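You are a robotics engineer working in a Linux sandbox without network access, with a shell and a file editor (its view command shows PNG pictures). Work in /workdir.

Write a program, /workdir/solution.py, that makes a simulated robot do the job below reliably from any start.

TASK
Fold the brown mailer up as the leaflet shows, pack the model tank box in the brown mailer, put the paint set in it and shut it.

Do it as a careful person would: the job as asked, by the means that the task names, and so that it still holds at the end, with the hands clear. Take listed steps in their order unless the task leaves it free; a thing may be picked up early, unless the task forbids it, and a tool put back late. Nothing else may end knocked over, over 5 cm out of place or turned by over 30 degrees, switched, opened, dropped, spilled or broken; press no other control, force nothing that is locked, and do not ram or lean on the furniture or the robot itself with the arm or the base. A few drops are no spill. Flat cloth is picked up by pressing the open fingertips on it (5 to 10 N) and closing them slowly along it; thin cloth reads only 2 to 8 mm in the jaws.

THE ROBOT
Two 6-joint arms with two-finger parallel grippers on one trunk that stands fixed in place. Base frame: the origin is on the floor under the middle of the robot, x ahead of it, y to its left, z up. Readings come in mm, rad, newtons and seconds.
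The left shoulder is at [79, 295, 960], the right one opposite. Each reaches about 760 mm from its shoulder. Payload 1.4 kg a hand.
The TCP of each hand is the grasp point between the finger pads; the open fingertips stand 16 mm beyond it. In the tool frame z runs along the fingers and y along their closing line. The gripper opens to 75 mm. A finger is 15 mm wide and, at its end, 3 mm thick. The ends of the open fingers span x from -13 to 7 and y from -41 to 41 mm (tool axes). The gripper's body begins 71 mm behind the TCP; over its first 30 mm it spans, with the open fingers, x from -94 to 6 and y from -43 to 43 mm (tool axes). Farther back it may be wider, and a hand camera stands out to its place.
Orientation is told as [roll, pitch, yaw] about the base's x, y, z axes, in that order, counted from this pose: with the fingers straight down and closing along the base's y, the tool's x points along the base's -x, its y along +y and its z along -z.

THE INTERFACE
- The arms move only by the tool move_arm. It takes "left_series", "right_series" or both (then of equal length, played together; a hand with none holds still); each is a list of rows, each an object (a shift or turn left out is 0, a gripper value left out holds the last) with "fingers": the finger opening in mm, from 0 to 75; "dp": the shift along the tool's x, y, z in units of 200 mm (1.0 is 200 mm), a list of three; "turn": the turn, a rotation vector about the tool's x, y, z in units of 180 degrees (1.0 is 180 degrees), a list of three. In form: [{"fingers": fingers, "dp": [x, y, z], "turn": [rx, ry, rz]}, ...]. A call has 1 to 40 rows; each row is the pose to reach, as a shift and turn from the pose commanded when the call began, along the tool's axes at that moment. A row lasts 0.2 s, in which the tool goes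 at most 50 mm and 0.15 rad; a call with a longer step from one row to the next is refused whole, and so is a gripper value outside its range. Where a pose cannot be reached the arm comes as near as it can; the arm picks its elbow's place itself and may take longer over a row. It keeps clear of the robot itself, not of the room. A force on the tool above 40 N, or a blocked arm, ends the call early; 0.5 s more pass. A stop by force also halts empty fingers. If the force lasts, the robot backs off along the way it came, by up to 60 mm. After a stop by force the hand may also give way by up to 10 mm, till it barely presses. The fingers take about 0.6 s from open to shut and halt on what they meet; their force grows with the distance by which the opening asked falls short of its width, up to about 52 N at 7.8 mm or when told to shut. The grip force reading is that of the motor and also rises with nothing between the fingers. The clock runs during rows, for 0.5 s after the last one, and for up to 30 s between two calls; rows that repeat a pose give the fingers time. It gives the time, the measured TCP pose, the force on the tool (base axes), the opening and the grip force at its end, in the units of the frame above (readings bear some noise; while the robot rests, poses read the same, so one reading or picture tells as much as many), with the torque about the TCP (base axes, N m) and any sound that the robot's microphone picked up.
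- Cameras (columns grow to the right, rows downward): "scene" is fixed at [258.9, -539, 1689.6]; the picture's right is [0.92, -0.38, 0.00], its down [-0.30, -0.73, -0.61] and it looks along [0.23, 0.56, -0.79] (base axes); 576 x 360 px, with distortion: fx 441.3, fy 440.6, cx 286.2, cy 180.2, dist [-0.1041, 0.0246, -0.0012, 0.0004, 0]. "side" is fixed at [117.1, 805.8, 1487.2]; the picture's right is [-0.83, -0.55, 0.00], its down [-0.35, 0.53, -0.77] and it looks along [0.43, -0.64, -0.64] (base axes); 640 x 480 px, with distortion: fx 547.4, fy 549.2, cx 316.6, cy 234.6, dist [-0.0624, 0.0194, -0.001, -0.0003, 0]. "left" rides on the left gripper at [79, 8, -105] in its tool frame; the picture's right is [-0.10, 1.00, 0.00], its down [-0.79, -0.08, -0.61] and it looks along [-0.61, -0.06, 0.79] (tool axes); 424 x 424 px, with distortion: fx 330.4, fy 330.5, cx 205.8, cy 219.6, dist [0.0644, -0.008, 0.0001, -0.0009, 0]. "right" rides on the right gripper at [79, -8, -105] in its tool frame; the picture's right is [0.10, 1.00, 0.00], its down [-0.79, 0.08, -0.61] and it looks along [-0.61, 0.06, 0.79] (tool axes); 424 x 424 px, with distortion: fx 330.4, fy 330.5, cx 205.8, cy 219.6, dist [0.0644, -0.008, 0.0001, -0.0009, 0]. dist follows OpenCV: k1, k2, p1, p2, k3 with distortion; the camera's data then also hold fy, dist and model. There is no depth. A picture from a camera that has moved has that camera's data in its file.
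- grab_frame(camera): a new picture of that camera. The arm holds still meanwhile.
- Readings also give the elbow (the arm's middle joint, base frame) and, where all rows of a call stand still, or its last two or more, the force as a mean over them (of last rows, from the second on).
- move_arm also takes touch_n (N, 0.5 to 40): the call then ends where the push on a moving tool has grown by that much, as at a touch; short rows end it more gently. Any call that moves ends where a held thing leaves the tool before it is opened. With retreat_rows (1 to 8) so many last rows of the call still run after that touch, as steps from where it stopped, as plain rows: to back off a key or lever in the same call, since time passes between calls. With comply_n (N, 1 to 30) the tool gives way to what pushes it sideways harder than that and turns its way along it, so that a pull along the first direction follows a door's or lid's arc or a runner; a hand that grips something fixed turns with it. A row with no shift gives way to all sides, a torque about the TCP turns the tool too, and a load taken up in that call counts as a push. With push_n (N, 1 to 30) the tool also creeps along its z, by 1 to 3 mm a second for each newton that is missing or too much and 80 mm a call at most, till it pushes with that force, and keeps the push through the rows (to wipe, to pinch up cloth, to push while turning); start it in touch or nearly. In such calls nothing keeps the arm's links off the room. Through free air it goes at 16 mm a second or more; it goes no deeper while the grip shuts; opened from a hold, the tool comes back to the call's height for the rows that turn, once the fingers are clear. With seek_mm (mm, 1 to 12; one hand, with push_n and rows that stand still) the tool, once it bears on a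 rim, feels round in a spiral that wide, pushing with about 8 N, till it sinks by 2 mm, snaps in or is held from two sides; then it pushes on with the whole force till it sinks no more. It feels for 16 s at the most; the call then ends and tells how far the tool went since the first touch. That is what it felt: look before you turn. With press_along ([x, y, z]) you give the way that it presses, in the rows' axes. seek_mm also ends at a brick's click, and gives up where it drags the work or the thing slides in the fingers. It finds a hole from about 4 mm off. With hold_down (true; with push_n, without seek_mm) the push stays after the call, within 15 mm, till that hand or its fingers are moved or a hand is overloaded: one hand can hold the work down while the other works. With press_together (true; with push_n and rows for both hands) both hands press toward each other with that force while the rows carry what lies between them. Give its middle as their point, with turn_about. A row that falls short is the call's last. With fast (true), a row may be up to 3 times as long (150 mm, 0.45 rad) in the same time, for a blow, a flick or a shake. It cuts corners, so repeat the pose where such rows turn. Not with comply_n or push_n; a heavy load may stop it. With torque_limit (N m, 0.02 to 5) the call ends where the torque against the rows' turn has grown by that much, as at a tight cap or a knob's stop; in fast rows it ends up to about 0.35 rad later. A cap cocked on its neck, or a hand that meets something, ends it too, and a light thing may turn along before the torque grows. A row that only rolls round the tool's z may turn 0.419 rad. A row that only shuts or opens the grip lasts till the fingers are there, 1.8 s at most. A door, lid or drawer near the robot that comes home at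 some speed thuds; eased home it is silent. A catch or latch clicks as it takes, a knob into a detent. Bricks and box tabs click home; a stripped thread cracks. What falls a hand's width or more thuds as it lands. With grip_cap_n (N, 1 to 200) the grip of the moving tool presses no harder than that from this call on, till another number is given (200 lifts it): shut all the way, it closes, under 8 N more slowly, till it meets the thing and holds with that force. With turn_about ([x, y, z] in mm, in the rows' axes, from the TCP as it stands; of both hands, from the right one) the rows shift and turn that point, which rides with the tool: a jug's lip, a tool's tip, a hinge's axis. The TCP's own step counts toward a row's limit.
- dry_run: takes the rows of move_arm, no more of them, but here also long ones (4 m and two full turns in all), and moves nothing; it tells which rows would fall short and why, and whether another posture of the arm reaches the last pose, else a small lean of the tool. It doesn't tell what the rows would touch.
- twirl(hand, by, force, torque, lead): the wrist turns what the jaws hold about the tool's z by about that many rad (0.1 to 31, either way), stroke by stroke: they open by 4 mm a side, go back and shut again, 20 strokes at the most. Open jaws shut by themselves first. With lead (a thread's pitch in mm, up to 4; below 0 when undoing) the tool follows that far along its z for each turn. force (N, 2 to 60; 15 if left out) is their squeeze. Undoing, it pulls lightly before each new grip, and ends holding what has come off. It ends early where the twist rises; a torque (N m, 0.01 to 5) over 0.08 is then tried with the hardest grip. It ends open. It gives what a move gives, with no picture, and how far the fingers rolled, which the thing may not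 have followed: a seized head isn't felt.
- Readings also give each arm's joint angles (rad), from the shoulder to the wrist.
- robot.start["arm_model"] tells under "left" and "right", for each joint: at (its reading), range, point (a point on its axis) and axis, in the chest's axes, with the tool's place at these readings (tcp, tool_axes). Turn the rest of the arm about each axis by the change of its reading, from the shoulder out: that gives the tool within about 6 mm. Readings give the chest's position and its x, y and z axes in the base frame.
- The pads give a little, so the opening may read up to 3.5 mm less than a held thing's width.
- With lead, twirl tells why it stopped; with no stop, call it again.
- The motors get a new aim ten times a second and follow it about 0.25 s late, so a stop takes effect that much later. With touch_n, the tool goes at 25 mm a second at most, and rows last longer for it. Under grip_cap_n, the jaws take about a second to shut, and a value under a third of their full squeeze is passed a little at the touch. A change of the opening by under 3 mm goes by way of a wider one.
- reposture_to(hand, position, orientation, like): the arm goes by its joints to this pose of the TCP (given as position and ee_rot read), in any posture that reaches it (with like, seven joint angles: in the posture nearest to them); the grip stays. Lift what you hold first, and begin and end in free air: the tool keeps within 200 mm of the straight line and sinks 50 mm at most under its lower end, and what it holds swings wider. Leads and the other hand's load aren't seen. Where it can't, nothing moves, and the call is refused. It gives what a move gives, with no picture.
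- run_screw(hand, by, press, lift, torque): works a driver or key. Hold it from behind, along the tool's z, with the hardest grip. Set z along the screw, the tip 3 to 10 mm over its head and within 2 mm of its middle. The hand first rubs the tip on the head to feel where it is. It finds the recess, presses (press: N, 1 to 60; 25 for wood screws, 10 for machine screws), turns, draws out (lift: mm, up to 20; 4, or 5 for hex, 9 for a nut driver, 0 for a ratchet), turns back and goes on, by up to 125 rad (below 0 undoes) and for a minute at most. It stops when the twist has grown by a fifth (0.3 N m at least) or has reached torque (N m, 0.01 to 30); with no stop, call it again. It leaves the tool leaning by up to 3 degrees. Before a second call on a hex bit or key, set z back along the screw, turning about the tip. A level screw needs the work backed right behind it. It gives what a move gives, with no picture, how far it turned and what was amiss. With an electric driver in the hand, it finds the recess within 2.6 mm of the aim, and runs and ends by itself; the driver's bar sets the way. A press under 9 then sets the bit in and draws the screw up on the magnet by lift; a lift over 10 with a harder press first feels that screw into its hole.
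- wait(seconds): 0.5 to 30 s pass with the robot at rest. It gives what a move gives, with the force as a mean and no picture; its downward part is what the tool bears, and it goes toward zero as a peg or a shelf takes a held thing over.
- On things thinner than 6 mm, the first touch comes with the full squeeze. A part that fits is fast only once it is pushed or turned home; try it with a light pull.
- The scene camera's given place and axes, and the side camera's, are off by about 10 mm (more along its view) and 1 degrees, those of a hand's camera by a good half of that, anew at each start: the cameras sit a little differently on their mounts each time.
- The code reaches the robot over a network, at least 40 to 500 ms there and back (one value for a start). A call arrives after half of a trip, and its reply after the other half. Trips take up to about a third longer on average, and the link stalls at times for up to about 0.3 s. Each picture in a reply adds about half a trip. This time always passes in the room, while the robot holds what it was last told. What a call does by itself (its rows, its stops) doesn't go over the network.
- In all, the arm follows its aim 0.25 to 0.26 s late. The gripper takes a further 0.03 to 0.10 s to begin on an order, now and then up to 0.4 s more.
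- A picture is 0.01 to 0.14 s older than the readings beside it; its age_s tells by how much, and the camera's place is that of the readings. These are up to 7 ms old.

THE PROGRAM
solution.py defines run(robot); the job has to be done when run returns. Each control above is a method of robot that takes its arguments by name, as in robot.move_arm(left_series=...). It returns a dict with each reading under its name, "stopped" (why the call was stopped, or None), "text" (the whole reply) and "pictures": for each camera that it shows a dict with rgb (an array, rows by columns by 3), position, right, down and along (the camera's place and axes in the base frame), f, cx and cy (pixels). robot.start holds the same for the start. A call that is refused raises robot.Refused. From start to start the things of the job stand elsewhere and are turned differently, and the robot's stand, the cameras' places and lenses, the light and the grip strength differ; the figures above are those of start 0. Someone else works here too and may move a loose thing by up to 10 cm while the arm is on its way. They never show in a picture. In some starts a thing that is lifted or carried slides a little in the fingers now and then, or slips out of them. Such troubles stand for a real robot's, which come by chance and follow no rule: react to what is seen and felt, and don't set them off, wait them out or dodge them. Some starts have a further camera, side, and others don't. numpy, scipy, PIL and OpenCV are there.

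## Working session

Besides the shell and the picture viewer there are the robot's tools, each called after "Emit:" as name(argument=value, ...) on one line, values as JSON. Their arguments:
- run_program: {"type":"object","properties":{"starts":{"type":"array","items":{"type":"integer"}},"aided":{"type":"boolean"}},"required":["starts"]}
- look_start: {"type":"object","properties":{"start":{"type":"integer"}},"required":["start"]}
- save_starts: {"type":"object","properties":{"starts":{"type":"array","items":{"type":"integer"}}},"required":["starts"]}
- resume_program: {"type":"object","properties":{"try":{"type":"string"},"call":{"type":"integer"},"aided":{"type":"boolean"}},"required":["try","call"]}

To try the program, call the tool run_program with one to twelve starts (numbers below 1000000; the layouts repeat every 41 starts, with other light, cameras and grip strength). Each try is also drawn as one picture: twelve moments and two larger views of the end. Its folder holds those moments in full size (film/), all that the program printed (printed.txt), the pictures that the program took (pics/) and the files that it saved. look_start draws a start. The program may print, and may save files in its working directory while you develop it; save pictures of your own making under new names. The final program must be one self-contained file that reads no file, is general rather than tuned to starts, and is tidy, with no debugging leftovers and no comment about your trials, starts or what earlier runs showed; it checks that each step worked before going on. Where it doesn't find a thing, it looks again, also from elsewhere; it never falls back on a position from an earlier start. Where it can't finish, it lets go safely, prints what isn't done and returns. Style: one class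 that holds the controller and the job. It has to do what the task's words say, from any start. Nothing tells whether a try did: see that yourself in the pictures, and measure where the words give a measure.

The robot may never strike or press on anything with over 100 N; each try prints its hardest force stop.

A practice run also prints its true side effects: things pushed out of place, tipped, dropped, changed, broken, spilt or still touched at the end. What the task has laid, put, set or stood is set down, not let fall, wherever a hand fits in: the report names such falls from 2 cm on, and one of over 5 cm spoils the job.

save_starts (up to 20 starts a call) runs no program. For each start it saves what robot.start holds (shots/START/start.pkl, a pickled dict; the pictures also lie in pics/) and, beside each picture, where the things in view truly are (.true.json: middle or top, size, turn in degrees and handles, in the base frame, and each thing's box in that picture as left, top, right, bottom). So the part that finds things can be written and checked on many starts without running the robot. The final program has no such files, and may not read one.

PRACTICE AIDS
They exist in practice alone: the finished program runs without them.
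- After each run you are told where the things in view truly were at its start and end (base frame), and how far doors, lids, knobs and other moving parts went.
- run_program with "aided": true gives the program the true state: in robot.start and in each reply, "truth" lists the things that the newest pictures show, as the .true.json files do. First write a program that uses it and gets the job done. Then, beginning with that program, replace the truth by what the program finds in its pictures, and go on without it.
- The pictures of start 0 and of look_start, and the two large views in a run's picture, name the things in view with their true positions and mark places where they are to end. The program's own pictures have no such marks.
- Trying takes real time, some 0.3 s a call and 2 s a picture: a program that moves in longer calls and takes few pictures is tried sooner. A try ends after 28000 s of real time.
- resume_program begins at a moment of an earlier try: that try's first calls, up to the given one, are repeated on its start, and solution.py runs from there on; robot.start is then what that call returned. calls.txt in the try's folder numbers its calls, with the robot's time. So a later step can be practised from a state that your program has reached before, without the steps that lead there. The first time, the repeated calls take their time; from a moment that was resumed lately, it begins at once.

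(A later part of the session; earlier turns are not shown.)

Emit:
run_program(starts=[100,103,111,120,82,91,96,121,95,98,87,108], aided=true)

```text
start 100: the program ran to its end; ended at 964 s after 524 calls; force stops 0; side effects: none; picture: runs/069_start100/film.png
truly, at the start (base frame, mm): brown mailer middle [483.0, -31.0, 751.0], turned 14.0 degrees; model tank box middle [381.0, 296.0, 760.0], turned -120.0 degrees; brown mailer inside top [482.0, -27.0, 753.0], turned 14.0 degrees; paint set middle [682.0, -157.0, 758.0], turned 89.0 degrees; brown mailer left lid wing middle [347.0, 102.0, 751.0], turned to 0.0 degrees (shut 90.0, open 0.0); brown mailer left back ear middle [359.0, 21.0, 751.0], turned to 0.0 degrees (shut 90.0, open 0.0); brown mailer left inner wall middle [303.0, -77.0, 751.0], turned to -0.0 degrees (shut 90.0, open 0.0); brown mailer left wall top middle [335.0, -69.0, 751.0], turned to -0.0 degrees (shut 90.0, open 0.0); brown mailer lid middle [443.0, 127.0, 751.0], turned to -0.0 degrees (shut 90.0, open 0.0); brown mailer left outer wall middle [368.0, -60.0, 751.0], turned to -0.0 degrees (shut 90.0, open 0.0); brown mailer tuck flap middle [424.0, 201.0, 751.0], turned to -0.0 degrees (shut 90.0, open 0.0); brown mailer back wall middle [463.0, 49.0, 751.0], turned to -0.0 degrees (shut 90.0, open 0.0); brown mailer left front ear middle [399.0, -135.0, 751.0], turned to -0.0 degrees (shut 90.0, open 0.0); brown mailer right lid wing middle [539.0, 151.0, 751.0], turned to 0.0 degrees (shut 90.0, open 0.0); brown mailer right back ear middle [567.0, 74.0, 751.0], turned to 0.0 degrees (shut 90.0, open 0.0); brown mailer front wall middle [503.0, -110.0, 751.0], turned to 0.0 degrees (shut 90.0, open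 0.0)
truly, at the end (base frame, mm): brown mailer middle [379.0, -32.0, 751.0], turned -92.0 degrees; model tank box middle [363.0, 352.0, 760.0], turned -110.0 degrees; brown mailer inside top [383.0, -32.0, 753.0], turned -92.0 degrees; paint set middle [682.0, -157.0, 758.0], turned 89.0 degrees; brown mailer right lid wing middle [441.0, -133.0, 862.0], turned to 1.4 degrees (shut 90.0, open 0.0); brown mailer right wall top middle [376.0, -117.0, 813.0], turned to 79.9 degrees (shut 90.0, open 0.0); brown mailer right front ear middle [348.0, -116.0, 780.0], turned to 89.5 degrees (shut 90.0, open 0.0); brown mailer right outer wall middle [376.0, -120.0, 782.0], turned to 89.6 degrees (shut 90.0, open 0.0); brown mailer right inner wall middle [377.0, -113.0, 784.0], turned to 99.3 degrees (shut 90.0, open 0.0); brown mailer left wall top middle [382.0, 94.0, 803.0], turned to 34.5 degrees (shut 90.0, open 0.0); brown mailer right back ear middle [409.0, -118.0, 783.0], turned to 89.4 degrees (shut 90.0, open 0.0); brown mailer left inner wall middle [382.0, 67.0, 817.0], turned to 71.5 degrees (shut 90.0, open 0.0); brown mailer left lid wing middle [447.0, 65.0, 862.0], turned to 0.7 degrees (shut 90.0, open 0.0); brown mailer left outer wall middle [382.0, 75.0, 776.0], turned to 51.9 degrees (shut 90.0, open 0.0); brown mailer left front ear middle [353.0, 55.0, 780.0], turned to 87.8 degrees (shut 90.0, open 0.0); brown mailer tuck flap middle [455.0, -34.0, 937.0], turned to -0.4 degrees (shut 90.0, open 0.0)
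truly, parts that move: brown mailer left lid wing turns from 90 (shut) to 0 (open) degrees: 0 at the start, 0 to 1.2 on the way, 0.7 at the end; brown mailer left back ear turns from 90 (shut) to 0 (open) degrees: 0 at the start, -31.1 to 172 on the way, 88.4 at the end; brown mailer left inner wall turns from 90 (shut) to 0 (open) degrees: -0 at the start, -0 to 133.6 on the way, 71.5 at the end; brown mailer left wall top turns from 90 (shut) to 0 (open) degrees: -0 at the start, -0.9 to 61.9 on the way, 34.5 at the end; brown mailer lid turns from 90 (shut) to 0 (open) degrees: -0 at the start, -0 to 12.4 on the way, 0 at the end; brown mailer left outer wall turns from 90 (shut) to 0 (open) degrees: -0 at the start, -0 to 90.5 on the way, 51.9 at the end; brown mailer tuck flap turns from 90 (shut) to 0 (open) degrees: -0 at the start, -0.6 to -0 on the way, -0.4 at the end; brown mailer back wall turns from 90 (shut) to 0 (open) degrees: -0 at the start, -0 to 150.5 on the way, 82.5 at the end
Not done: close the left side; pack the model tank box; pack the paint set; fold the left wing; fold the right wing; shut the lid. troubles 4

start 103: the program crashed; ended at 1033 s after 510 calls; force stops 0; side effects: mailer lid is still touched; mailer flap is still touched; mailer left roll is still touched; picture: runs/069_start103/film.png
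truly, at the start (base frame, mm): brown mailer middle [466.0, 30.0, 751.0], turned 14.0 degrees; model tank box middle [483.0, 345.0, 760.0], turned -40.0 degrees; brown mailer inside top [465.0, 34.0, 753.0], turned 14.0 degrees; paint set middle [528.0, -206.0, 758.0], turned 119.0 degrees; brown mailer left lid wing middle [331.0, 165.0, 751.0], turned to 0.0 degrees (shut 90.0, open 0.0); brown mailer tuck flap middle [410.0, 262.0, 751.0], turned to -0.0 degrees (shut 90.0, open 0.0); brown mailer lid middle [428.0, 188.0, 751.0], turned to -0.0 degrees (shut 90.0, open 0.0); brown mailer left back ear middle [342.0, 83.0, 751.0], turned to 0.0 degrees (shut 90.0, open 0.0); brown mailer back wall middle [447.0, 110.0, 751.0], turned to -0.0 degrees (shut 90.0, open 0.0); brown mailer right lid wing middle [524.0, 211.0, 751.0], turned to 0.0 degrees (shut 90.0, open 0.0); brown mailer left outer wall middle [350.0, 2.0, 751.0], turned to -0.0 degrees (shut 90.0, open 0.0); brown mailer left wall top middle [317.0, -6.0, 751.0], turned to -0.0 degrees (shut 90.0, open 0.0); brown mailer right back ear middle [551.0, 133.0, 751.0], turned to 0.0 degrees (shut 90.0, open 0.0); brown mailer left inner wall middle [285.0, -14.0, 751.0], turned to -0.0 degrees (shut 90.0, open 0.0); brown mailer left front ear middle [380.0, -74.0, 751.0], turned to -0.0 degrees (shut 90.0, open 0.0); brown mailer right outer wall middle [582.0, 58.0, 751.0], turned to -0.0 degrees (shut 90.0, open 0.0)
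truly, at the end (base frame, mm): brown mailer middle [383.0, -22.0, 751.0], turned -99.0 degrees; model tank box middle [383.0, -24.0, 763.0], turned -97.0 degrees; brown mailer inside top [387.0, -23.0, 753.0], turned -99.0 degrees; paint set middle [383.0, -31.0, 782.0], turned -99.0 degrees; brown mailer tuck flap middle [457.0, -34.0, 928.0], turned to 55.5 degrees (shut 90.0, open 0.0); brown mailer left wall top middle [397.0, 61.0, 813.0], turned to 85.8 degrees (shut 90.0, open 0.0); brown mailer left front ear middle [368.0, 66.0, 781.0], turned to 89.9 degrees (shut 90.0, open 0.0); brown mailer left outer wall middle [397.0, 65.0, 782.0], turned to 90.4 degrees (shut 90.0, open 0.0); brown mailer left inner wall middle [396.0, 58.0, 783.0], turned to 93.5 degrees (shut 90.0, open 0.0); brown mailer lid middle [457.0, -34.0, 859.0], turned to -12.2 degrees (shut 90.0, open 0.0); brown mailer right lid wing middle [425.0, -106.0, 867.0], turned to 93.1 degrees (shut 90.0, open 0.0); brown mailer left back ear middle [429.0, 56.0, 783.0], turned to 90.5 degrees (shut 90.0, open 0.0); brown mailer left lid wing middle [448.0, 44.0, 867.0], turned to 92.6 degrees (shut 90.0, open 0.0); brown mailer front wall middle [332.0, -14.0, 782.0], turned to 89.7 degrees (shut 90.0, open 0.0); brown mailer back wall middle [438.0, -31.0, 782.0], turned to 83.3 degrees (shut 90.0, open 0.0); brown mailer right wall top middle [370.0, -107.0, 813.0], turned to 86.9 degrees (shut 90.0, open 0.0)
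truly, parts that move: brown mailer left lid wing turns from 90 (shut) to 0 (open) degrees: 0 at the start, -0.4 to 172 on the way, 92.6 at the end; brown mailer tuck flap turns from 90 (shut) to 0 (open) degrees: -0 at the start, -0.5 to 108.6 on the way, 55.5 at the end; brown mailer lid turns from 90 (shut) to 0 (open) degrees: -0 at the start, -27.1 to 12.1 on the way, -12.2 at the end; brown mailer left back ear turns from 90 (shut) to 0 (open) degrees: 0 at the start, -39.6 to 172 on the way, 90.5 at the end; brown mailer back wall turns from 90 (shut) to 0 (open) degrees: -0 at the start, -0 to 152.8 on the way, 83.3 at the end; brown mailer right lid wing turns from 90 (shut) to 0 (open) degrees: 0 at the start, 0 to 172 on the way, 93.1 at the end; brown mailer left outer wall turns from 90 (shut) to 0 (open) degrees: -0 at the start, -0 to 90.4 on the way, 90.4 at the end; brown mailer left wall top turns from 90 (shut) to 0 (open) degrees: -0 at the start, -0.4 to 98.5 on the way, 85.8 at the end
[506 t1025] shut r q67 e(3,3,0) lid=-7 tuck=120/56 troubles 0
Traceback (most recent call last):
  File "solution.py", line 1911, in run
    try: script(d)
         ~~~~~~^^^
  File "solution.py", line 1916, in script
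    def script(d): d.run()
                   ~~~~~^^
  File "solution.py", line 1802, in run
    if not self.attempt(*step):
           ~~~~~~~~~~~~^^^^^^^
  File "solution.py", line 1893, in attempt
    s.save(title); return MailerJob.attempt(s,title,*a)
                          ~~~~~~~~~~~~~~~~~^^^^^^^^^^^^
  File "solution.py", line 1781, in attempt
    step()
    ~~~~^^
  File "solution.py", line 1742, in shut
    self.shut_lid("right")
    ~~~~~~~~~~~~~^^^^^^^^^
  File "solution.py", line 1485, in shut_lid
    self.move(pace=8, **{hand: path[-4:], holder: [self.here(holder), aside]})
    ~~~~~~~~~^^^^^^^^^^^^^^^^^^^^^^^^^^^^^^^^^^^^^^^^^^^^^^^^^^^^^^^^^^^^^^^^^
  File "solution.py", line 1847, in move
    if MOCK or not w or traceback.extract_stack()[-2].name in('leave','land'): return MailerJob.move(s,pace,rest,cap,**paths)
                                                                                      ~~~~~~~~~~~~~~^^^^^^^^^^^^^^^^^^^^^^^^^
  File "solution.py", line 249, in move
    goal = {hand: path[min(k, len(path) - 1)] for hand, path in paths.items()}
                  ~~~~^^^^^^^^^^^^^^^^^^^^^^^
IndexError: list index out of range

start 111: the program ran to its end; ended at 1089 s after 570 calls; force stops 10, the hardest at 40 N; side effects: none; picture: runs/069_start111/film.png
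truly, at the start (base frame, mm): brown mailer middle [502.0, 38.0, 751.0], turned 67.0 degrees; model tank box middle [522.0, 400.0, 760.0], turned 42.0 degrees; brown mailer inside top [499.0, 40.0, 753.0], turned 67.0 degrees; paint set middle [778.0, -221.0, 758.0], turned 106.0 degrees; brown mailer right lid wing middle [391.0, 193.0, 751.0], turned to 0.0 degrees (shut 90.0, open 0.0); brown mailer tuck flap middle [282.0, 130.0, 751.0], turned to -0.0 degrees (shut 90.0, open 0.0); brown mailer lid middle [352.0, 101.0, 751.0], turned to -0.0 degrees (shut 90.0, open 0.0); brown mailer right back ear middle [470.0, 168.0, 751.0], turned to 0.0 degrees (shut 90.0, open 0.0); brown mailer back wall middle [427.0, 70.0, 751.0], turned to -0.0 degrees (shut 90.0, open 0.0); brown mailer left lid wing middle [314.0, 9.0, 751.0], turned to 0.0 degrees (shut 90.0, open 0.0); brown mailer right outer wall middle [548.0, 148.0, 751.0], turned to -0.0 degrees (shut 90.0, open 0.0); brown mailer right wall top middle [561.0, 179.0, 751.0], turned to -0.0 degrees (shut 90.0, open 0.0); brown mailer left back ear middle [387.0, -30.0, 751.0], turned to 0.0 degrees (shut 90.0, open 0.0); brown mailer right inner wall middle [574.0, 210.0, 751.0], turned to -0.0 degrees (shut 90.0, open 0.0); brown mailer right front ear middle [618.0, 106.0, 751.0], turned to -0.0 degrees (shut 90.0, open 0.0); brown mailer left outer wall middle [457.0, -72.0, 751.0], turned to -0.0 degrees (shut 90.0, open 0.0)
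truly, at the end (base frame, mm): brown mailer middle [423.0, 37.0, 751.0], turned -128.0 degrees; model tank box middle [428.0, 39.0, 763.0], turned -128.0 degrees; paint set middle [786.0, -220.0, 758.0], turned 102.0 degrees; brown mailer right lid wing middle [412.0, -80.0, 862.0], turned to 1.5 degrees (shut 90.0, open 0.0); brown mailer left front ear middle [452.0, 122.0, 781.0], turned to 89.4 degrees (shut 90.0, open 0.0); brown mailer left wall top middle [475.0, 104.0, 812.0], turned to 92.4 degrees (shut 90.0, open 0.0); brown mailer front wall middle [382.0, 69.0, 782.0], turned to 89.3 degrees (shut 90.0, open 0.0); brown mailer left outer wall middle [477.0, 107.0, 782.0], turned to 89.5 degrees (shut 90.0, open 0.0); brown mailer left inner wall middle [473.0, 101.0, 783.0], turned to 87.0 degrees (shut 90.0, open 0.0); brown mailer right wall top middle [371.0, -31.0, 813.0], turned to 88.7 degrees (shut 90.0, open 0.0); brown mailer right back ear middle [396.0, -50.0, 783.0], turned to 89.4 degrees (shut 90.0, open 0.0); brown mailer right outer wall middle [369.0, -33.0, 782.0], turned to 89.5 degrees (shut 90.0, open 0.0); brown mailer right inner wall middle [373.0, -28.0, 783.0], turned to 90.6 degrees (shut 90.0, open 0.0); brown mailer left lid wing middle [533.0, 77.0, 862.0], turned to 0.8 degrees (shut 90.0, open 0.0); brown mailer left back ear middle [500.0, 85.0, 783.0], turned to 89.4 degrees (shut 90.0, open 0.0); brown mailer right front ear middle [348.0, -13.0, 781.0], turned to 89.4 degrees (shut 90.0, open 0.0)
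truly, parts that move: brown mailer right lid wing turns from 90 (shut) to 0 (open) degrees: 0 at the start, 0 to 29.2 on the way, 1.5 at the end; brown mailer tuck flap turns from 90 (shut) to 0 (open) degrees: -0 at the start, -0.2 to -0 on the way, -0.2 at the end; brown mailer lid turns from 90 (shut) to 0 (open) degrees: -0 at the start, -1.4 to 10.1 on the way, -0.6 at the end; brown mailer right back ear turns from 90 (shut) to 0 (open) degrees: 0 at the start, -34.9 to 172 on the way, 89.4 at the end; brown mailer back wall turns from 90 (shut) to 0 (open) degrees: -0 at the start, -0.2 to 151.5 on the way, 84.3 at the end; brown mailer left lid wing turns from 90 (shut) to 0 (open) degrees: 0 at the start, 0 to 1.3 on the way, 0.8 at the end; brown mailer right outer wall turns from 90 (shut) to 0 (open) degrees: -0 at the start, -0 to 90.4 on the way, 89.5 at the end; brown mailer right wall top turns from 90 (shut) to 0 (open) degrees: -0 at the start, -0 to 97.4 on the way, 88.7 at the end
Not done: pack the paint set; fold the left wing; fold the right wing; shut the lid. troubles 7

start 120: the program crashed; ended at 954 s after 537 calls; force stops 0; side effects: mailer lid is still touched; mailer flap is still touched; mailer left roll is still touched; picture: runs/069_start120/film.png
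truly, at the start (base frame, mm): brown mailer middle [396.0, 11.0, 751.0], turned 150.0 degrees; model tank box middle [373.0, 271.0, 760.0], turned 12.0 degrees; brown mailer inside top [394.0, 8.0, 753.0], turned 150.0 degrees; paint set middle [514.0, -253.0, 758.0], turned -61.0 degrees; brown mailer tuck flap middle [275.0, -195.0, 751.0], turned to -0.0 degrees (shut 90.0, open 0.0); brown mailer left lid wing middle [400.0, -179.0, 751.0], turned to 0.0 degrees (shut 90.0, open 0.0); brown mailer lid middle [314.0, -129.0, 751.0], turned to -0.0 degrees (shut 90.0, open 0.0); mailer leaflet middle [634.0, 335.0, 883.0], turned -90.0 degrees; brown mailer right lid wing middle [228.0, -79.0, 751.0], turned to 0.0 degrees (shut 90.0, open 0.0); brown mailer right front ear middle [344.0, 135.0, 751.0], turned to -0.0 degrees (shut 90.0, open 0.0); brown mailer left back ear middle [448.0, -113.0, 751.0], turned to 0.0 degrees (shut 90.0, open 0.0); brown mailer right inner wall middle [236.0, 105.0, 751.0], turned to -0.0 degrees (shut 90.0, open 0.0)
truly, at the end (base frame, mm): brown mailer middle [376.0, 3.0, 751.0], turned -97.0 degrees; model tank box middle [379.0, 5.0, 763.0], turned -99.0 degrees; brown mailer inside top [379.0, 3.0, 753.0], turned -97.0 degrees; paint set middle [378.0, 4.0, 782.0], turned 82.0 degrees; brown mailer tuck flap middle [438.0, -4.0, 932.0], turned to 45.9 degrees (shut 90.0, open 0.0); brown mailer left wall top middle [386.0, 87.0, 813.0], turned to 85.5 degrees (shut 90.0, open 0.0); brown mailer left front ear middle [357.0, 91.0, 781.0], turned to 89.7 degrees (shut 90.0, open 0.0); brown mailer left outer wall middle [387.0, 91.0, 782.0], turned to 90.2 degrees (shut 90.0, open 0.0); brown mailer left inner wall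 middle [386.0, 84.0, 783.0], turned to 93.8 degrees (shut 90.0, open 0.0); brown mailer lid middle [443.0, -5.0, 861.0], turned to -4.3 degrees (shut 90.0, open 0.0); brown mailer left back ear middle [418.0, 84.0, 783.0], turned to 90.1 degrees (shut 90.0, open 0.0); brown mailer right lid wing middle [412.0, -78.0, 865.0], turned to 91.8 degrees (shut 90.0, open 0.0); brown mailer left lid wing middle [431.0, 74.0, 865.0], turned to 91.3 degrees (shut 90.0, open 0.0); brown mailer front wall middle [324.0, 10.0, 782.0], turned to 89.6 degrees (shut 90.0, open 0.0); brown mailer back wall middle [430.0, -3.0, 782.0], turned to 83.2 degrees (shut 90.0, open 0.0); brown mailer right wall top middle [365.0, -81.0, 813.0], turned to 82.6 degrees (shut 90.0, open 0.0)
truly, parts that move: brown mailer tuck flap turns from 90 (shut) to 0 (open) degrees: -0 at the start, -1.5 to 98.5 on the way, 45.9 at the end; brown mailer left lid wing turns from 90 (shut) to 0 (open) degrees: 0 at the start, 0 to 172 on the way, 91.3 at the end; brown mailer lid turns from 90 (shut) to 0 (open) degrees: -0 at the start, -16.6 to 10.8 on the way, -4.3 at the end; brown mailer right lid wing turns from 90 (shut) to 0 (open) degrees: 0 at the start, 0 to 172 on the way, 91.8 at the end; brown mailer right front ear turns from 90 (shut) to 0 (open) degrees: -0 at the start, -0.1 to 168.8 on the way, 89.4 at the end; brown mailer left back ear turns from 90 (shut) to 0 (open) degrees: 0 at the start, -31.6 to 172 on the way, 90.1 at the end; brown mailer right inner wall turns from 90 (shut) to 0 (open) degrees: -0 at the start, -0 to 112.5 on the way, 96.6 at the end; brown mailer right wall top turns from 90 (shut) to 0 (open) degrees: -0 at the start, -0 to 86.4 on the way, 82.6 at the end
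[533 t948] shut r q65 e(4,6,-3) lid=1 tuck=120/49 troubles 0
Traceback (most recent call last):
  File "solution.py", line 1911, in run
    try: script(d)
         ~~~~~~^^^
  File "solution.py", line 1916, in script
    def script(d): d.run()
                   ~~~~~^^
  File "solution.py", line 1802, in run
    if not self.attempt(*step):
           ~~~~~~~~~~~~^^^^^^^
  File "solution.py", line 1893, in attempt
    s.save(title); return MailerJob.attempt(s,title,*a)
                          ~~~~~~~~~~~~~~~~~^^^^^^^^^^^^
  File "solution.py", line 1781, in attempt
    step()
    ~~~~^^
  File "solution.py", line 1742, in shut
    self.shut_lid("right")
    ~~~~~~~~~~~~~^^^^^^^^^
  File "solution.py", line 1485, in shut_lid
    self.move(pace=8, **{hand: path[-4:], holder: [self.here(holder), aside]})
    ~~~~~~~~~^^^^^^^^^^^^^^^^^^^^^^^^^^^^^^^^^^^^^^^^^^^^^^^^^^^^^^^^^^^^^^^^^
  File "solution.py", line 1847, in move
    if MOCK or not w or traceback.extract_stack()[-2].name in('leave','land'): return MailerJob.move(s,pace,rest,cap,**paths)
                                                                                      ~~~~~~~~~~~~~~^^^^^^^^^^^^^^^^^^^^^^^^^
  File "solution.py", line 249, in move
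    goal = {hand: path[min(k, len(path) - 1)] for hand, path in paths.items()}
                  ~~~~^^^^^^^^^^^^^^^^^^^^^^^
IndexError: list index out of range

start 82: the program ran to its end; ended at 1030 s after 477 calls; force stops 8, the hardest at 40 N; side effects: none; picture: runs/069_start82/film.png
truly, at the start (base frame, mm): brown mailer middle [451.0, -37.0, 751.0], turned -124.0 degrees; model tank box middle [397.0, 373.0, 760.0], turned -110.0 degrees; brown mailer inside top [454.0, -39.0, 753.0], turned -124.0 degrees; paint set middle [744.0, -78.0, 758.0], turned 180.0 degrees; brown mailer right front ear middle [324.0, -80.0, 751.0], turned to -0.0 degrees (shut 90.0, open 0.0); brown mailer right wall top middle [365.0, -163.0, 751.0], turned to -0.0 degrees (shut 90.0, open 0.0); brown mailer right inner wall middle [347.0, -190.0, 751.0], turned to -0.0 degrees (shut 90.0, open 0.0); brown mailer right outer wall middle [384.0, -135.0, 751.0], turned to -0.0 degrees (shut 90.0, open 0.0); brown mailer left front ear middle [445.0, 98.0, 751.0], turned to -0.0 degrees (shut 90.0, open 0.0); brown mailer right back ear middle [457.0, -171.0, 751.0], turned to 0.0 degrees (shut 90.0, open 0.0); brown mailer front wall middle [384.0, 9.0, 751.0], turned to 0.0 degrees (shut 90.0, open 0.0); brown mailer left outer wall middle [518.0, 62.0, 751.0], turned to -0.0 degrees (shut 90.0, open 0.0); brown mailer left wall top middle [537.0, 90.0, 751.0], turned to -0.0 degrees (shut 90.0, open 0.0); brown mailer back wall middle [519.0, -83.0, 751.0], turned to -0.0 degrees (shut 90.0, open 0.0); brown mailer left inner wall middle [556.0, 117.0, 751.0], turned to -0.0 degrees (shut 90.0, open 0.0); brown mailer right lid wing middle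 [530.0, -210.0, 751.0], turned to 0.0 degrees (shut 90.0, open 0.0)
truly, at the end (base frame, mm): brown mailer middle [382.0, -39.0, 751.0], turned -133.0 degrees; model tank box middle [383.0, -41.0, 763.0], turned 46.0 degrees; brown mailer inside top [385.0, -41.0, 753.0], turned -133.0 degrees; paint set middle [771.0, -62.0, 758.0], turned 169.0 degrees; brown mailer left lid wing middle [496.0, -9.0, 862.0], turned to 0.9 degrees (shut 90.0, open 0.0); brown mailer left back ear middle [464.0, 1.0, 783.0], turned to 89.4 degrees (shut 90.0, open 0.0); brown mailer back wall middle [422.0, -76.0, 782.0], turned to 84.3 degrees (shut 90.0, open 0.0); brown mailer lid middle [428.0, -82.0, 862.0], turned to -0.7 degrees (shut 90.0, open 0.0); brown mailer left outer wall middle [443.0, 26.0, 782.0], turned to 89.5 degrees (shut 90.0, open 0.0); brown mailer left inner wall middle [438.0, 21.0, 783.0], turned to 86.9 degrees (shut 90.0, open 0.0); brown mailer left wall top middle [441.0, 23.0, 812.0], turned to 92.4 degrees (shut 90.0, open 0.0); brown mailer tuck flap middle [435.0, -88.0, 938.0], turned to -0.8 degrees (shut 90.0, open 0.0); brown mailer left front ear middle [419.0, 43.0, 781.0], turned to 89.4 degrees (shut 90.0, open 0.0); brown mailer front wall middle [345.0, -3.0, 782.0], turned to 89.8 degrees (shut 90.0, open 0.0); brown mailer right back ear middle [347.0, -123.0, 783.0], turned to 89.4 degrees (shut 90.0, open 0.0); brown mailer right lid wing middle [360.0, -154.0, 862.0], turned to 1.3 degrees (shut 90.0, open 0.0)
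truly, parts that move: brown mailer right front ear turns from 90 (shut) to 0 (open) degrees: -0 at the start, -0 to 168 on the way, 89.4 at the end; brown mailer right wall top turns from 90 (shut) to 0 (open) degrees: -0 at the start, -0 to 98.6 on the way, 86.5 at the end; brown mailer right inner wall turns from 90 (shut) to 0 (open) degrees: -0 at the start, -0.1 to 111 on the way, 92.8 at the end; brown mailer right outer wall turns from 90 (shut) to 0 (open) degrees: -0 at the start, -0 to 90.4 on the way, 89.5 at the end; brown mailer left front ear turns from 90 (shut) to 0 (open) degrees: -0 at the start, -1 to 165 on the way, 89.4 at the end; brown mailer right back ear turns from 90 (shut) to 0 (open) degrees: 0 at the start, -41 to 172 on the way, 89.4 at the end; brown mailer front wall turns from 90 (shut) to 0 (open) degrees: 0 at the start, 0 to 131.2 on the way, 89.8 at the end; brown mailer left outer wall turns from 90 (shut) to 0 (open) degrees: -0 at the start, -0 to 90.4 on the way, 89.5 at the end
Not done: pack the paint set; fold the left wing; fold the right wing; shut the lid. troubles 6

start 91: the program ran to its end; ended at 958 s after 535 calls; force stops 2, the hardest at 40 N; side effects: none; picture: runs/069_start91/film.png
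truly, at the start (base frame, mm): brown mailer middle [456.0, 76.0, 751.0], turned -101.0 degrees; model tank box middle [555.0, 393.0, 760.0], turned -166.0 degrees; brown mailer inside top [460.0, 75.0, 753.0], turned -101.0 degrees; paint set middle [767.0, -129.0, 758.0], turned 140.0 degrees; brown mailer left front ear middle [397.0, 196.0, 751.0], turned to -0.0 degrees (shut 90.0, open 0.0); brown mailer right inner wall middle [422.0, -107.0, 751.0], turned to -0.0 degrees (shut 90.0, open 0.0); brown mailer left inner wall middle [491.0, 258.0, 751.0], turned to -0.0 degrees (shut 90.0, open 0.0); brown mailer left wall top middle [485.0, 226.0, 751.0], turned to -0.0 degrees (shut 90.0, open 0.0); brown mailer right wall top middle [428.0, -75.0, 751.0], turned to -0.0 degrees (shut 90.0, open 0.0); brown mailer left outer wall middle [478.0, 193.0, 751.0], turned to -0.0 degrees (shut 90.0, open 0.0)
truly, at the end (base frame, mm): brown mailer middle [417.0, 73.0, 751.0], turned -124.0 degrees; model tank box middle [420.0, 73.0, 763.0], turned 55.0 degrees; brown mailer inside top [420.0, 71.0, 753.0], turned -124.0 degrees; paint set middle [780.0, -123.0, 758.0], turned 139.0 degrees; brown mailer left front ear middle [441.0, 160.0, 781.0], turned to 89.4 degrees (shut 90.0, open 0.0); brown mailer left wall top middle [465.0, 144.0, 813.0], turned to 86.8 degrees (shut 90.0, open 0.0); brown mailer front wall middle [374.0, 102.0, 782.0], turned to 89.5 degrees (shut 90.0, open 0.0); brown mailer left outer wall middle [467.0, 146.0, 782.0], turned to 89.5 degrees (shut 90.0, open 0.0); brown mailer left inner wall middle [463.0, 141.0, 783.0], turned to 92.5 degrees (shut 90.0, open 0.0); brown mailer left lid wing middle [525.0, 119.0, 862.0],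 turned to 0.7 degrees (shut 90.0, open 0.0); brown mailer right lid wing middle [414.0, -45.0, 862.0], turned to -0.9 degrees (shut 90.0, open 0.0); brown mailer left back ear middle [491.0, 125.0, 783.0], turned to 89.4 degrees (shut 90.0, open 0.0); brown mailer tuck flap middle [477.0, 32.0, 938.0], turned to -0.0 degrees (shut 90.0, open 0.0); brown mailer lid middle [470.0, 37.0, 862.0], turned to 0.0 degrees (shut 90.0, open 0.0); brown mailer right front ear middle [345.0, 19.0, 781.0], turned to 89.4 degrees (shut 90.0, open 0.0); brown mailer right wall top middle [369.0, 3.0, 813.0], turned to 89.7 degrees (shut 90.0, open 0.0)
truly, parts that move: brown mailer left front ear turns from 90 (shut) to 0 (open) degrees: -0 at the start, -1.2 to 166.6 on the way, 89.4 at the end; brown mailer right inner wall turns from 90 (shut) to 0 (open) degrees: -0 at the start, -0 to 112.5 on the way, 89.7 at the end; brown mailer left inner wall turns from 90 (shut) to 0 (open) degrees: -0 at the start, -0 to 111 on the way, 92.5 at the end; brown mailer left wall top turns from 90 (shut) to 0 (open) degrees: -0 at the start, -0.5 to 93.6 on the way, 86.8 at the end; brown mailer right wall top turns from 90 (shut) to 0 (open) degrees: -0 at the start, -0 to 90.9 on the way, 89.7 at the end; brown mailer left outer wall turns from 90 (shut) to 0 (open) degrees: -0 at the start, -0 to 90.4 on the way, 89.5 at the end; brown mailer front wall turns from 90 (shut) to 0 (open) degrees: 0 at the start, 0 to 130.4 on the way, 89.5 at the end; brown mailer left back ear turns from 90 (shut) to 0 (open) degrees: 0 at the start, -32.9 to 172 on the way, 89.4 at the end
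Not done: pack the paint set; fold the left wing; fold the right wing; shut the lid. troubles 5

start 96: the program ran to its end; ended at 1267 s after 703 calls; force stops 4, the hardest at 40 N; side effects: none; picture: runs/069_start96/film.png
truly, at the start (base frame, mm): brown mailer middle [458.0, 8.0, 751.0], turned -67.0 degrees; model tank box middle [633.0, 314.0, 760.0], turned -71.0 degrees; brown mailer inside top [462.0, 9.0, 753.0], turned -67.0 degrees; paint set middle [773.0, -122.0, 758.0], turned 55.0 degrees; brown mailer left inner wall middle [387.0, 179.0, 751.0], turned to -0.0 degrees (shut 90.0, open 0.0); brown mailer left wall top middle [399.0, 149.0, 751.0], turned to -0.0 degrees (shut 90.0, open 0.0); brown mailer right front ear middle [425.0, -122.0, 751.0], turned to -0.0 degrees (shut 90.0, open 0.0)
truly, at the end (base frame, mm): brown mailer middle [425.0, 7.0, 751.0], turned -131.0 degrees; model tank box middle [432.0, 10.0, 763.0], turned -131.0 degrees; brown mailer inside top [428.0, 4.0, 753.0], turned -131.0 degrees; paint set middle [772.0, -123.0, 758.0], turned 56.0 degrees; brown mailer right lid wing middle [408.0, -111.0, 862.0], turned to 1.5 degrees (shut 90.0, open 0.0); brown mailer right wall top middle [369.0, -57.0, 813.0], turned to 86.0 degrees (shut 90.0, open 0.0); brown mailer right back ear middle [393.0, -79.0, 783.0], turned to 89.5 degrees (shut 90.0, open 0.0); brown mailer right outer wall middle [366.0, -60.0, 782.0], turned to 89.5 degrees (shut 90.0, open 0.0); brown mailer right inner wall middle [371.0, -55.0, 783.0], turned to 93.3 degrees (shut 90.0, open 0.0); brown mailer right front ear middle [347.0, -38.0, 781.0], turned to 89.4 degrees (shut 90.0, open 0.0); brown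 mailer tuck flap middle [481.0, -43.0, 938.0], turned to -0.5 degrees (shut 90.0, open 0.0); brown mailer lid middle [474.0, -36.0, 862.0], turned to -0.2 degrees (shut 90.0, open 0.0); brown mailer left front ear middle [459.0, 90.0, 781.0], turned to 89.4 degrees (shut 90.0, open 0.0); brown mailer front wall middle [386.0, 41.0, 782.0], turned to 89.6 degrees (shut 90.0, open 0.0); brown mailer left wall top middle [481.0, 70.0, 813.0], turned to 87.6 degrees (shut 90.0, open 0.0); brown mailer back wall middle [466.0, -30.0, 782.0], turned to 83.1 degrees (shut 90.0, open 0.0)
truly, parts that move: brown mailer left inner wall turns from 90 (shut) to 0 (open) degrees: -0 at the start, -0 to 112 on the way, 91.8 at the end; brown mailer left wall top turns from 90 (shut) to 0 (open) degrees: -0 at the start, -0.4 to 92.2 on the way, 87.6 at the end; brown mailer right front ear turns from 90 (shut) to 0 (open) degrees: -0 at the start, -0 to 167.8 on the way, 89.4 at the end; brown mailer left outer wall turns from 90 (shut) to 0 (open) degrees: -0 at the start, -1.1 to 90.4 on the way, 89.5 at the end; brown mailer left front ear turns from 90 (shut) to 0 (open) degrees: -0 at the start, -1.2 to 167.9 on the way, 89.4 at the end; brown mailer left back ear turns from 90 (shut) to 0 (open) degrees: 0 at the start, -33.4 to 172 on the way, 89.6 at the end; brown mailer right inner wall turns from 90 (shut) to 0 (open) degrees: -0 at the start, -0 to 111.8 on the way, 93.3 at the end; brown mailer right wall top turns from 90 (shut) to 0 (open) degrees: -0 at the start, -0 to 89.4 on the way, 86 at the end
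Not done: pack the paint set; fold the left wing; fold the right wing; shut the lid. troubles 6

start 121: the program ran to its end; ended at 979 s after 527 calls; force stops 2, the hardest at 40 N; side effects: none; picture: runs/069_start121/film.png
truly, at the start (base frame, mm): brown mailer middle [486.0, 66.0, 751.0], turned -101.0 degrees; model tank box middle [392.0, 362.0, 760.0], turned 78.0 degrees; brown mailer inside top [490.0, 65.0, 753.0], turned -101.0 degrees; paint set middle [750.0, -150.0, 758.0], turned 178.0 degrees; brown mailer right inner wall middle [452.0, -117.0, 751.0], turned to -0.0 degrees (shut 90.0, open 0.0); brown mailer left front ear middle [427.0, 187.0, 751.0], turned to -0.0 degrees (shut 90.0, open 0.0); brown mailer left inner wall middle [520.0, 249.0, 751.0], turned to -0.0 degrees (shut 90.0, open 0.0); brown mailer right wall top middle [458.0, -84.0, 751.0], turned to -0.0 degrees (shut 90.0, open 0.0); brown mailer left wall top middle [514.0, 216.0, 751.0], turned to -0.0 degrees (shut 90.0, open 0.0)
truly, at the end (base frame, mm): brown mailer middle [398.0, 62.0, 751.0], turned -124.0 degrees; model tank box middle [402.0, 63.0, 763.0], turned -124.0 degrees; paint set middle [756.0, -71.0, 758.0], turned -176.0 degrees; brown mailer left front ear middle [422.0, 148.0, 781.0], turned to 89.4 degrees (shut 90.0, open 0.0); brown mailer left wall top middle [446.0, 132.0, 813.0], turned to 87.0 degrees (shut 90.0, open 0.0); brown mailer front wall middle [355.0, 91.0, 782.0], turned to 89.6 degrees (shut 90.0, open 0.0); brown mailer left outer wall middle [448.0, 135.0, 782.0], turned to 89.5 degrees (shut 90.0, open 0.0); brown mailer left inner wall middle [444.0, 129.0, 783.0], turned to 92.3 degrees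 (shut 90.0, open 0.0); brown mailer right lid wing middle [393.0, -55.0, 862.0], turned to 1.6 degrees (shut 90.0, open 0.0); brown mailer left lid wing middle [506.0, 108.0, 862.0], turned to 0.9 degrees (shut 90.0, open 0.0); brown mailer left back ear middle [473.0, 114.0, 783.0], turned to 89.4 degrees (shut 90.0, open 0.0); brown mailer tuck flap middle [456.0, 22.0, 938.0], turned to 0.5 degrees (shut 90.0, open 0.0); brown mailer lid middle [450.0, 26.0, 862.0], turned to -0.2 degrees (shut 90.0, open 0.0); brown mailer right wall top middle [350.0, -9.0, 813.0], turned to 85.9 degrees (shut 90.0, open 0.0); brown mailer right back ear middle [376.0, -27.0, 783.0], turned to 89.4 degrees (shut 90.0, open 0.0); brown mailer right outer wall middle [348.0, -11.0, 782.0], turned to 89.5 degrees (shut 90.0, open 0.0)
truly, parts that move: brown mailer right inner wall turns from 90 (shut) to 0 (open) degrees: -0 at the start, -0.1 to 111.3 on the way, 93.4 at the end; brown mailer left front ear turns from 90 (shut) to 0 (open) degrees: -0 at the start, -1.2 to 167.5 on the way, 89.4 at the end; brown mailer left inner wall turns from 90 (shut) to 0 (open) degrees: -0 at the start, -0 to 110.8 on the way, 92.3 at the end; brown mailer right wall top turns from 90 (shut) to 0 (open) degrees: -0 at the start, -0 to 94.6 on the way, 85.9 at the end; brown mailer left wall top turns from 90 (shut) to 0 (open) degrees: -0 at the start, -0.4 to 98.2 on the way, 87 at the end; brown mailer left outer wall turns from 90 (shut) to 0 (open) degrees: -0 at the start, -0 to 90.3 on the way, 89.5 at the end; brown mailer front wall turns from 90 (shut) to 0 (open) degrees: 0 at the start, 0 to 131 on the way, 89.6 at the end; brown mailer right front ear turns from 90 (shut) to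 0 (open) degrees: -0 at the start, -1.3 to 167.2 on the way, 89.4 at the end
Not done: pack the paint set; fold the left wing; fold the right wing; shut the lid. troubles 4

start 95: the program crashed; ended at 868 s after 461 calls; force stops 0; side effects: mailer left roll is still touched; mailer flap is still touched; picture: runs/069_start95/film.png
truly, at the start (base frame, mm): brown mailer middle [471.0, -92.0, 751.0], turned -74.0 degrees; model tank box middle [521.0, 225.0, 760.0], turned -25.0 degrees; brown mailer inside top [475.0, -91.0, 753.0], turned -74.0 degrees; paint set middle [644.0, -257.0, 758.0], turned 29.0 degrees; brown mailer right front ear middle [424.0, -218.0, 751.0], turned to -0.0 degrees (shut 90.0, open 0.0); brown mailer front wall middle [393.0, -115.0, 751.0], turned to 0.0 degrees (shut 90.0, open 0.0); brown mailer right outer wall middle [505.0, -206.0, 751.0], turned to -0.0 degrees (shut 90.0, open 0.0); brown mailer right wall top middle [514.0, -239.0, 751.0], turned to -0.0 degrees (shut 90.0, open 0.0); brown mailer right inner wall middle [524.0, -271.0, 751.0], turned to -0.0 degrees (shut 90.0, open 0.0); brown mailer left front ear middle [364.0, -12.0, 751.0], turned to -0.0 degrees (shut 90.0, open 0.0); brown mailer right back ear middle [579.0, -173.0, 751.0], turned to 0.0 degrees (shut 90.0, open 0.0); brown mailer left outer wall middle [438.0, 22.0, 751.0], turned to -0.0 degrees (shut 90.0, open 0.0); brown mailer back wall middle [550.0, -69.0, 751.0], turned to -0.0 degrees (shut 90.0, open 0.0); brown mailer left wall top middle [428.0, 54.0, 751.0], turned to -0.0 degrees (shut 90.0, open 0.0); brown mailer left back ear middle [518.0, 34.0, 751.0], turned to 0.0 degrees (shut 90.0, open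 0.0); brown mailer left inner wall middle [419.0, 86.0, 751.0], turned to -0.0 degrees (shut 90.0, open 0.0)
truly, at the end (base frame, mm): brown mailer middle [389.0, -86.0, 751.0], turned -101.0 degrees; model tank box middle [394.0, -86.0, 763.0], turned -104.0 degrees; brown mailer inside top [393.0, -87.0, 753.0], turned -101.0 degrees; paint set middle [392.0, -93.0, 782.0], turned 77.0 degrees; brown mailer left wall top middle [406.0, -2.0, 812.0], turned to 91.4 degrees (shut 90.0, open 0.0); brown mailer left front ear middle [377.0, 3.0, 781.0], turned to 89.4 degrees (shut 90.0, open 0.0); brown mailer tuck flap middle [461.0, -100.0, 938.0], turned to -1.6 degrees (shut 90.0, open 0.0); brown mailer left outer wall middle [406.0, 1.0, 782.0], turned to 89.5 degrees (shut 90.0, open 0.0); brown mailer left inner wall middle [405.0, -6.0, 783.0], turned to 87.9 degrees (shut 90.0, open 0.0); brown mailer lid middle [451.0, -98.0, 862.0], turned to -2.0 degrees (shut 90.0, open 0.0); brown mailer right lid wing middle [414.0, -169.0, 865.0], turned to 92.6 degrees (shut 90.0, open 0.0); brown mailer left back ear middle [437.0, -9.0, 782.0], turned to 89.4 degrees (shut 90.0, open 0.0); brown mailer left lid wing middle [444.0, -19.0, 865.0], turned to 91.6 degrees (shut 90.0, open 0.0); brown mailer front wall middle [338.0, -76.0, 782.0], turned to 89.7 degrees (shut 90.0, open 0.0); brown mailer right wall top middle [372.0, -170.0, 813.0], turned to 86.6 degrees (shut 90.0, open 0.0); brown mailer back wall middle [442.0, -97.0, 782.0], turned to 84.9 degrees (shut 90.0, open 0.0)
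truly, parts that move: brown mailer right front ear turns from 90 (shut) to 0 (open) degrees: -0 at the start, -0 to 167.5 on the way, 89.4 at the end; brown mailer front wall turns from 90 (shut) to 0 (open) degrees: 0 at the start, 0 to 130.3 on the way, 89.7 at the end; brown mailer right outer wall turns from 90 (shut) to 0 (open) degrees: -0 at the start, -0 to 90.4 on the way, 89.6 at the end; brown mailer right wall top turns from 90 (shut) to 0 (open) degrees: -0 at the start, -0 to 97.6 on the way, 86.6 at the end; brown mailer right inner wall turns from 90 (shut) to 0 (open) degrees: -0 at the start, -0 to 104.9 on the way, 92.5 at the end; brown mailer left front ear turns from 90 (shut) to 0 (open) degrees: -0 at the start, -1.2 to 167.7 on the way, 89.4 at the end; brown mailer right back ear turns from 90 (shut) to 0 (open) degrees: 0 at the start, -39.1 to 171.8 on the way, 89.5 at the end; brown mailer left outer wall turns from 90 (shut) to 0 (open) degrees: -0 at the start, -0 to 90.4 on the way, 89.5 at the end
[457 t861] shut r q58 e(3,5,-0) lid=1 tuck=120/-1 troubles 0
Traceback (most recent call last):
  File "solution.py", line 1911, in run
    try: script(d)
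         ~~~~~~^^^
  File "solution.py", line 1916, in script
    def script(d): d.run()
                   ~~~~~^^
  File "solution.py", line 1802, in run
    if not self.attempt(*step):
           ~~~~~~~~~~~~^^^^^^^
  File "solution.py", line 1893, in attempt
    s.save(title); return MailerJob.attempt(s,title,*a)
                          ~~~~~~~~~~~~~~~~~^^^^^^^^^^^^
  File "solution.py", line 1781, in attempt
    step()
    ~~~~^^
  File "solution.py", line 1742, in shut
    self.shut_lid("right")
    ~~~~~~~~~~~~~^^^^^^^^^
  File "solution.py", line 1485, in shut_lid
    self.move(pace=8, **{hand: path[-4:], holder: [self.here(holder), aside]})
    ~~~~~~~~~^^^^^^^^^^^^^^^^^^^^^^^^^^^^^^^^^^^^^^^^^^^^^^^^^^^^^^^^^^^^^^^^^
  File "solution.py", line 1847, in move
    if MOCK or not w or traceback.extract_stack()[-2].name in('leave','land'): return MailerJob.move(s,pace,rest,cap,**paths)
                                                                                      ~~~~~~~~~~~~~~^^^^^^^^^^^^^^^^^^^^^^^^^
  File "solution.py", line 249, in move
    goal = {hand: path[min(k, len(path) - 1)] for hand, path in paths.items()}
                  ~~~~^^^^^^^^^^^^^^^^^^^^^^^
IndexError: list index out of range

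start 98: the program ran to its end; ended at 174 s after 149 calls; force stops 0; side effects: none; picture: runs/069_start98/film.png
truly, at the start (base frame, mm): brown mailer middle [387.0, 73.0, 751.0], turned -100.0 degrees; model tank box middle [291.0, 315.0, 760.0], turned 15.0 degrees; brown mailer inside top [391.0, 72.0, 753.0], turned -100.0 degrees; paint set middle [561.0, -141.0, 758.0], turned 175.0 degrees; brown mailer left front ear middle [326.0, 193.0, 751.0], turned to -0.0 degrees (shut 90.0, open 0.0); brown mailer left outer wall middle [407.0, 190.0, 751.0], turned to -0.0 degrees (shut 90.0, open 0.0); brown mailer left wall top middle [413.0, 224.0, 751.0], turned to -0.0 degrees (shut 90.0, open 0.0); brown mailer left inner wall middle [419.0, 256.0, 751.0], turned to -0.0 degrees (shut 90.0, open 0.0); brown mailer front wall middle [307.0, 87.0, 751.0], turned to 0.0 degrees (shut 90.0, open 0.0); brown mailer left back ear middle [485.0, 165.0, 751.0], turned to 0.0 degrees (shut 90.0, open 0.0); brown mailer back wall middle [468.0, 59.0, 751.0], turned to -0.0 degrees (shut 90.0, open 0.0); brown mailer right front ear middle [289.0, -19.0, 751.0], turned to -0.0 degrees (shut 90.0, open 0.0); brown mailer left lid wing middle [564.0, 143.0, 751.0], turned to 0.0 degrees (shut 90.0, open 0.0); brown mailer right outer wall middle [367.0, -44.0, 751.0], turned to -0.0 degrees (shut 90.0, open 0.0); brown mailer lid middle [547.0, 45.0, 751.0], turned to -0.0 degrees (shut 90.0, open 0.0); brown mailer right back ear middle [448.0, -47.0, 751.0], turned to 0.0 degrees (shut 90.0, open 0.0)
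truly, at the end (base frame, mm): brown mailer middle [387.0, 73.0, 751.0], turned -100.0 degrees; model tank box middle [291.0, 315.0, 760.0], turned 15.0 degrees; brown mailer inside top [391.0, 72.0, 753.0], turned -100.0 degrees; paint set middle [561.0, -141.0, 758.0], turned 175.0 degrees; brown mailer left front ear middle [326.0, 193.0, 751.0], turned to -0.0 degrees (shut 90.0, open 0.0); brown mailer left inner wall middle [419.0, 256.0, 751.0], turned to -0.0 degrees (shut 90.0, open 0.0); brown mailer left wall top middle [413.0, 224.0, 751.0], turned to -0.0 degrees (shut 90.0, open 0.0); brown mailer left outer wall middle [407.0, 190.0, 751.0], turned to -0.0 degrees (shut 90.0, open 0.0); brown mailer right inner wall middle [355.0, -110.0, 751.0], turned to -0.0 degrees (shut 90.0, open 0.0); brown mailer front wall middle [307.0, 87.0, 751.0], turned to 0.0 degrees (shut 90.0, open 0.0); brown mailer left back ear middle [485.0, 165.0, 751.0], turned to 0.0 degrees (shut 90.0, open 0.0); brown mailer right wall top middle [361.0, -78.0, 751.0], turned to -0.0 degrees (shut 90.0, open 0.0); brown mailer right outer wall middle [367.0, -44.0, 751.0], turned to -0.0 degrees (shut 90.0, open 0.0); mailer leaflet middle [605.0, 436.0, 883.0], turned -91.0 degrees; brown mailer right front ear middle [289.0, -19.0, 751.0], turned to -0.0 degrees (shut 90.0, open 0.0); brown mailer right back ear middle [448.0, -47.0, 751.0], turned to 0.0 degrees (shut 90.0, open 0.0)
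truly, parts that move: brown mailer left front ear turns from 90 (shut) to 0 (open) degrees: -0 at the start, -0 to -0 on the way, -0 at the end; brown mailer left outer wall turns from 90 (shut) to 0 (open) degrees: -0 at the start, -0 to -0 on the way, -0 at the end; brown mailer left wall top turns from 90 (shut) to 0 (open) degrees: -0 at the start, -0 to -0 on the way, -0 at the end; brown mailer left inner wall turns from 90 (shut) to 0 (open) degrees: -0 at the start, -0 to -0 on the way, -0 at the end; brown mailer front wall turns from 90 (shut) to 0 (open) degrees: 0 at the start, 0 to 0 on the way, 0 at the end; brown mailer left back ear turns from 90 (shut) to 0 (open) degrees: 0 at the start, 0 to 0 on the way, 0 at the end; brown mailer back wall turns from 90 (shut) to 0 (open) degrees: -0 at the start, -0 to -0 on the way, -0 at the end; brown mailer right front ear turns from 90 (shut) to 0 (open) degrees: -0 at the start, -0 to -0 on the way, -0 at the end
Not done: make room; lay the blank out; raise the front wall; raise the back wall; close the right side; close the left side; pack the model tank box; troubles 4

start 87: the program crashed; ended at 1066 s after 523 calls; force stops 0; side effects: mailer left roll is still touched; mailer flap is still touched; picture: runs/069_start87/film.png
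truly, at the start (base frame, mm): brown mailer middle [470.0, -118.0, 751.0], turned -70.0 degrees; model tank box middle [468.0, 260.0, 760.0], turned -98.0 degrees; brown mailer inside top [474.0, -116.0, 753.0], turned -70.0 degrees; paint set middle [662.0, -249.0, 758.0], turned 88.0 degrees; brown mailer left inner wall middle [407.0, 57.0, 751.0], turned to -0.0 degrees (shut 90.0, open 0.0); brown mailer left front ear middle [358.0, -44.0, 751.0], turned to -0.0 degrees (shut 90.0, open 0.0); brown mailer left wall top middle [418.0, 26.0, 751.0], turned to -0.0 degrees (shut 90.0, open 0.0); brown mailer left outer wall middle [430.0, -6.0, 751.0], turned to -0.0 degrees (shut 90.0, open 0.0); brown mailer left back ear middle [510.0, 11.0, 751.0], turned to 0.0 degrees (shut 90.0, open 0.0); brown mailer front wall middle [393.0, -145.0, 751.0], turned to 0.0 degrees (shut 90.0, open 0.0); brown mailer right front ear middle [431.0, -246.0, 751.0], turned to -0.0 degrees (shut 90.0, open 0.0); brown mailer left lid wing middle [589.0, 31.0, 751.0], turned to 0.0 degrees (shut 90.0, open 0.0); brown mailer back wall middle [548.0, -90.0, 751.0], turned to -0.0 degrees (shut 90.0, open 0.0); brown mailer right inner wall middle [533.0, -292.0, 751.0], turned to -0.0 degrees (shut 90.0, open 0.0); brown mailer right wall top middle [522.0, -261.0, 751.0], turned to -0.0 degrees (shut 90.0, open 0.0); brown mailer right outer wall middle [511.0, -230.0, 751.0], turned to -0.0 degrees (shut 90.0, open 0.0)
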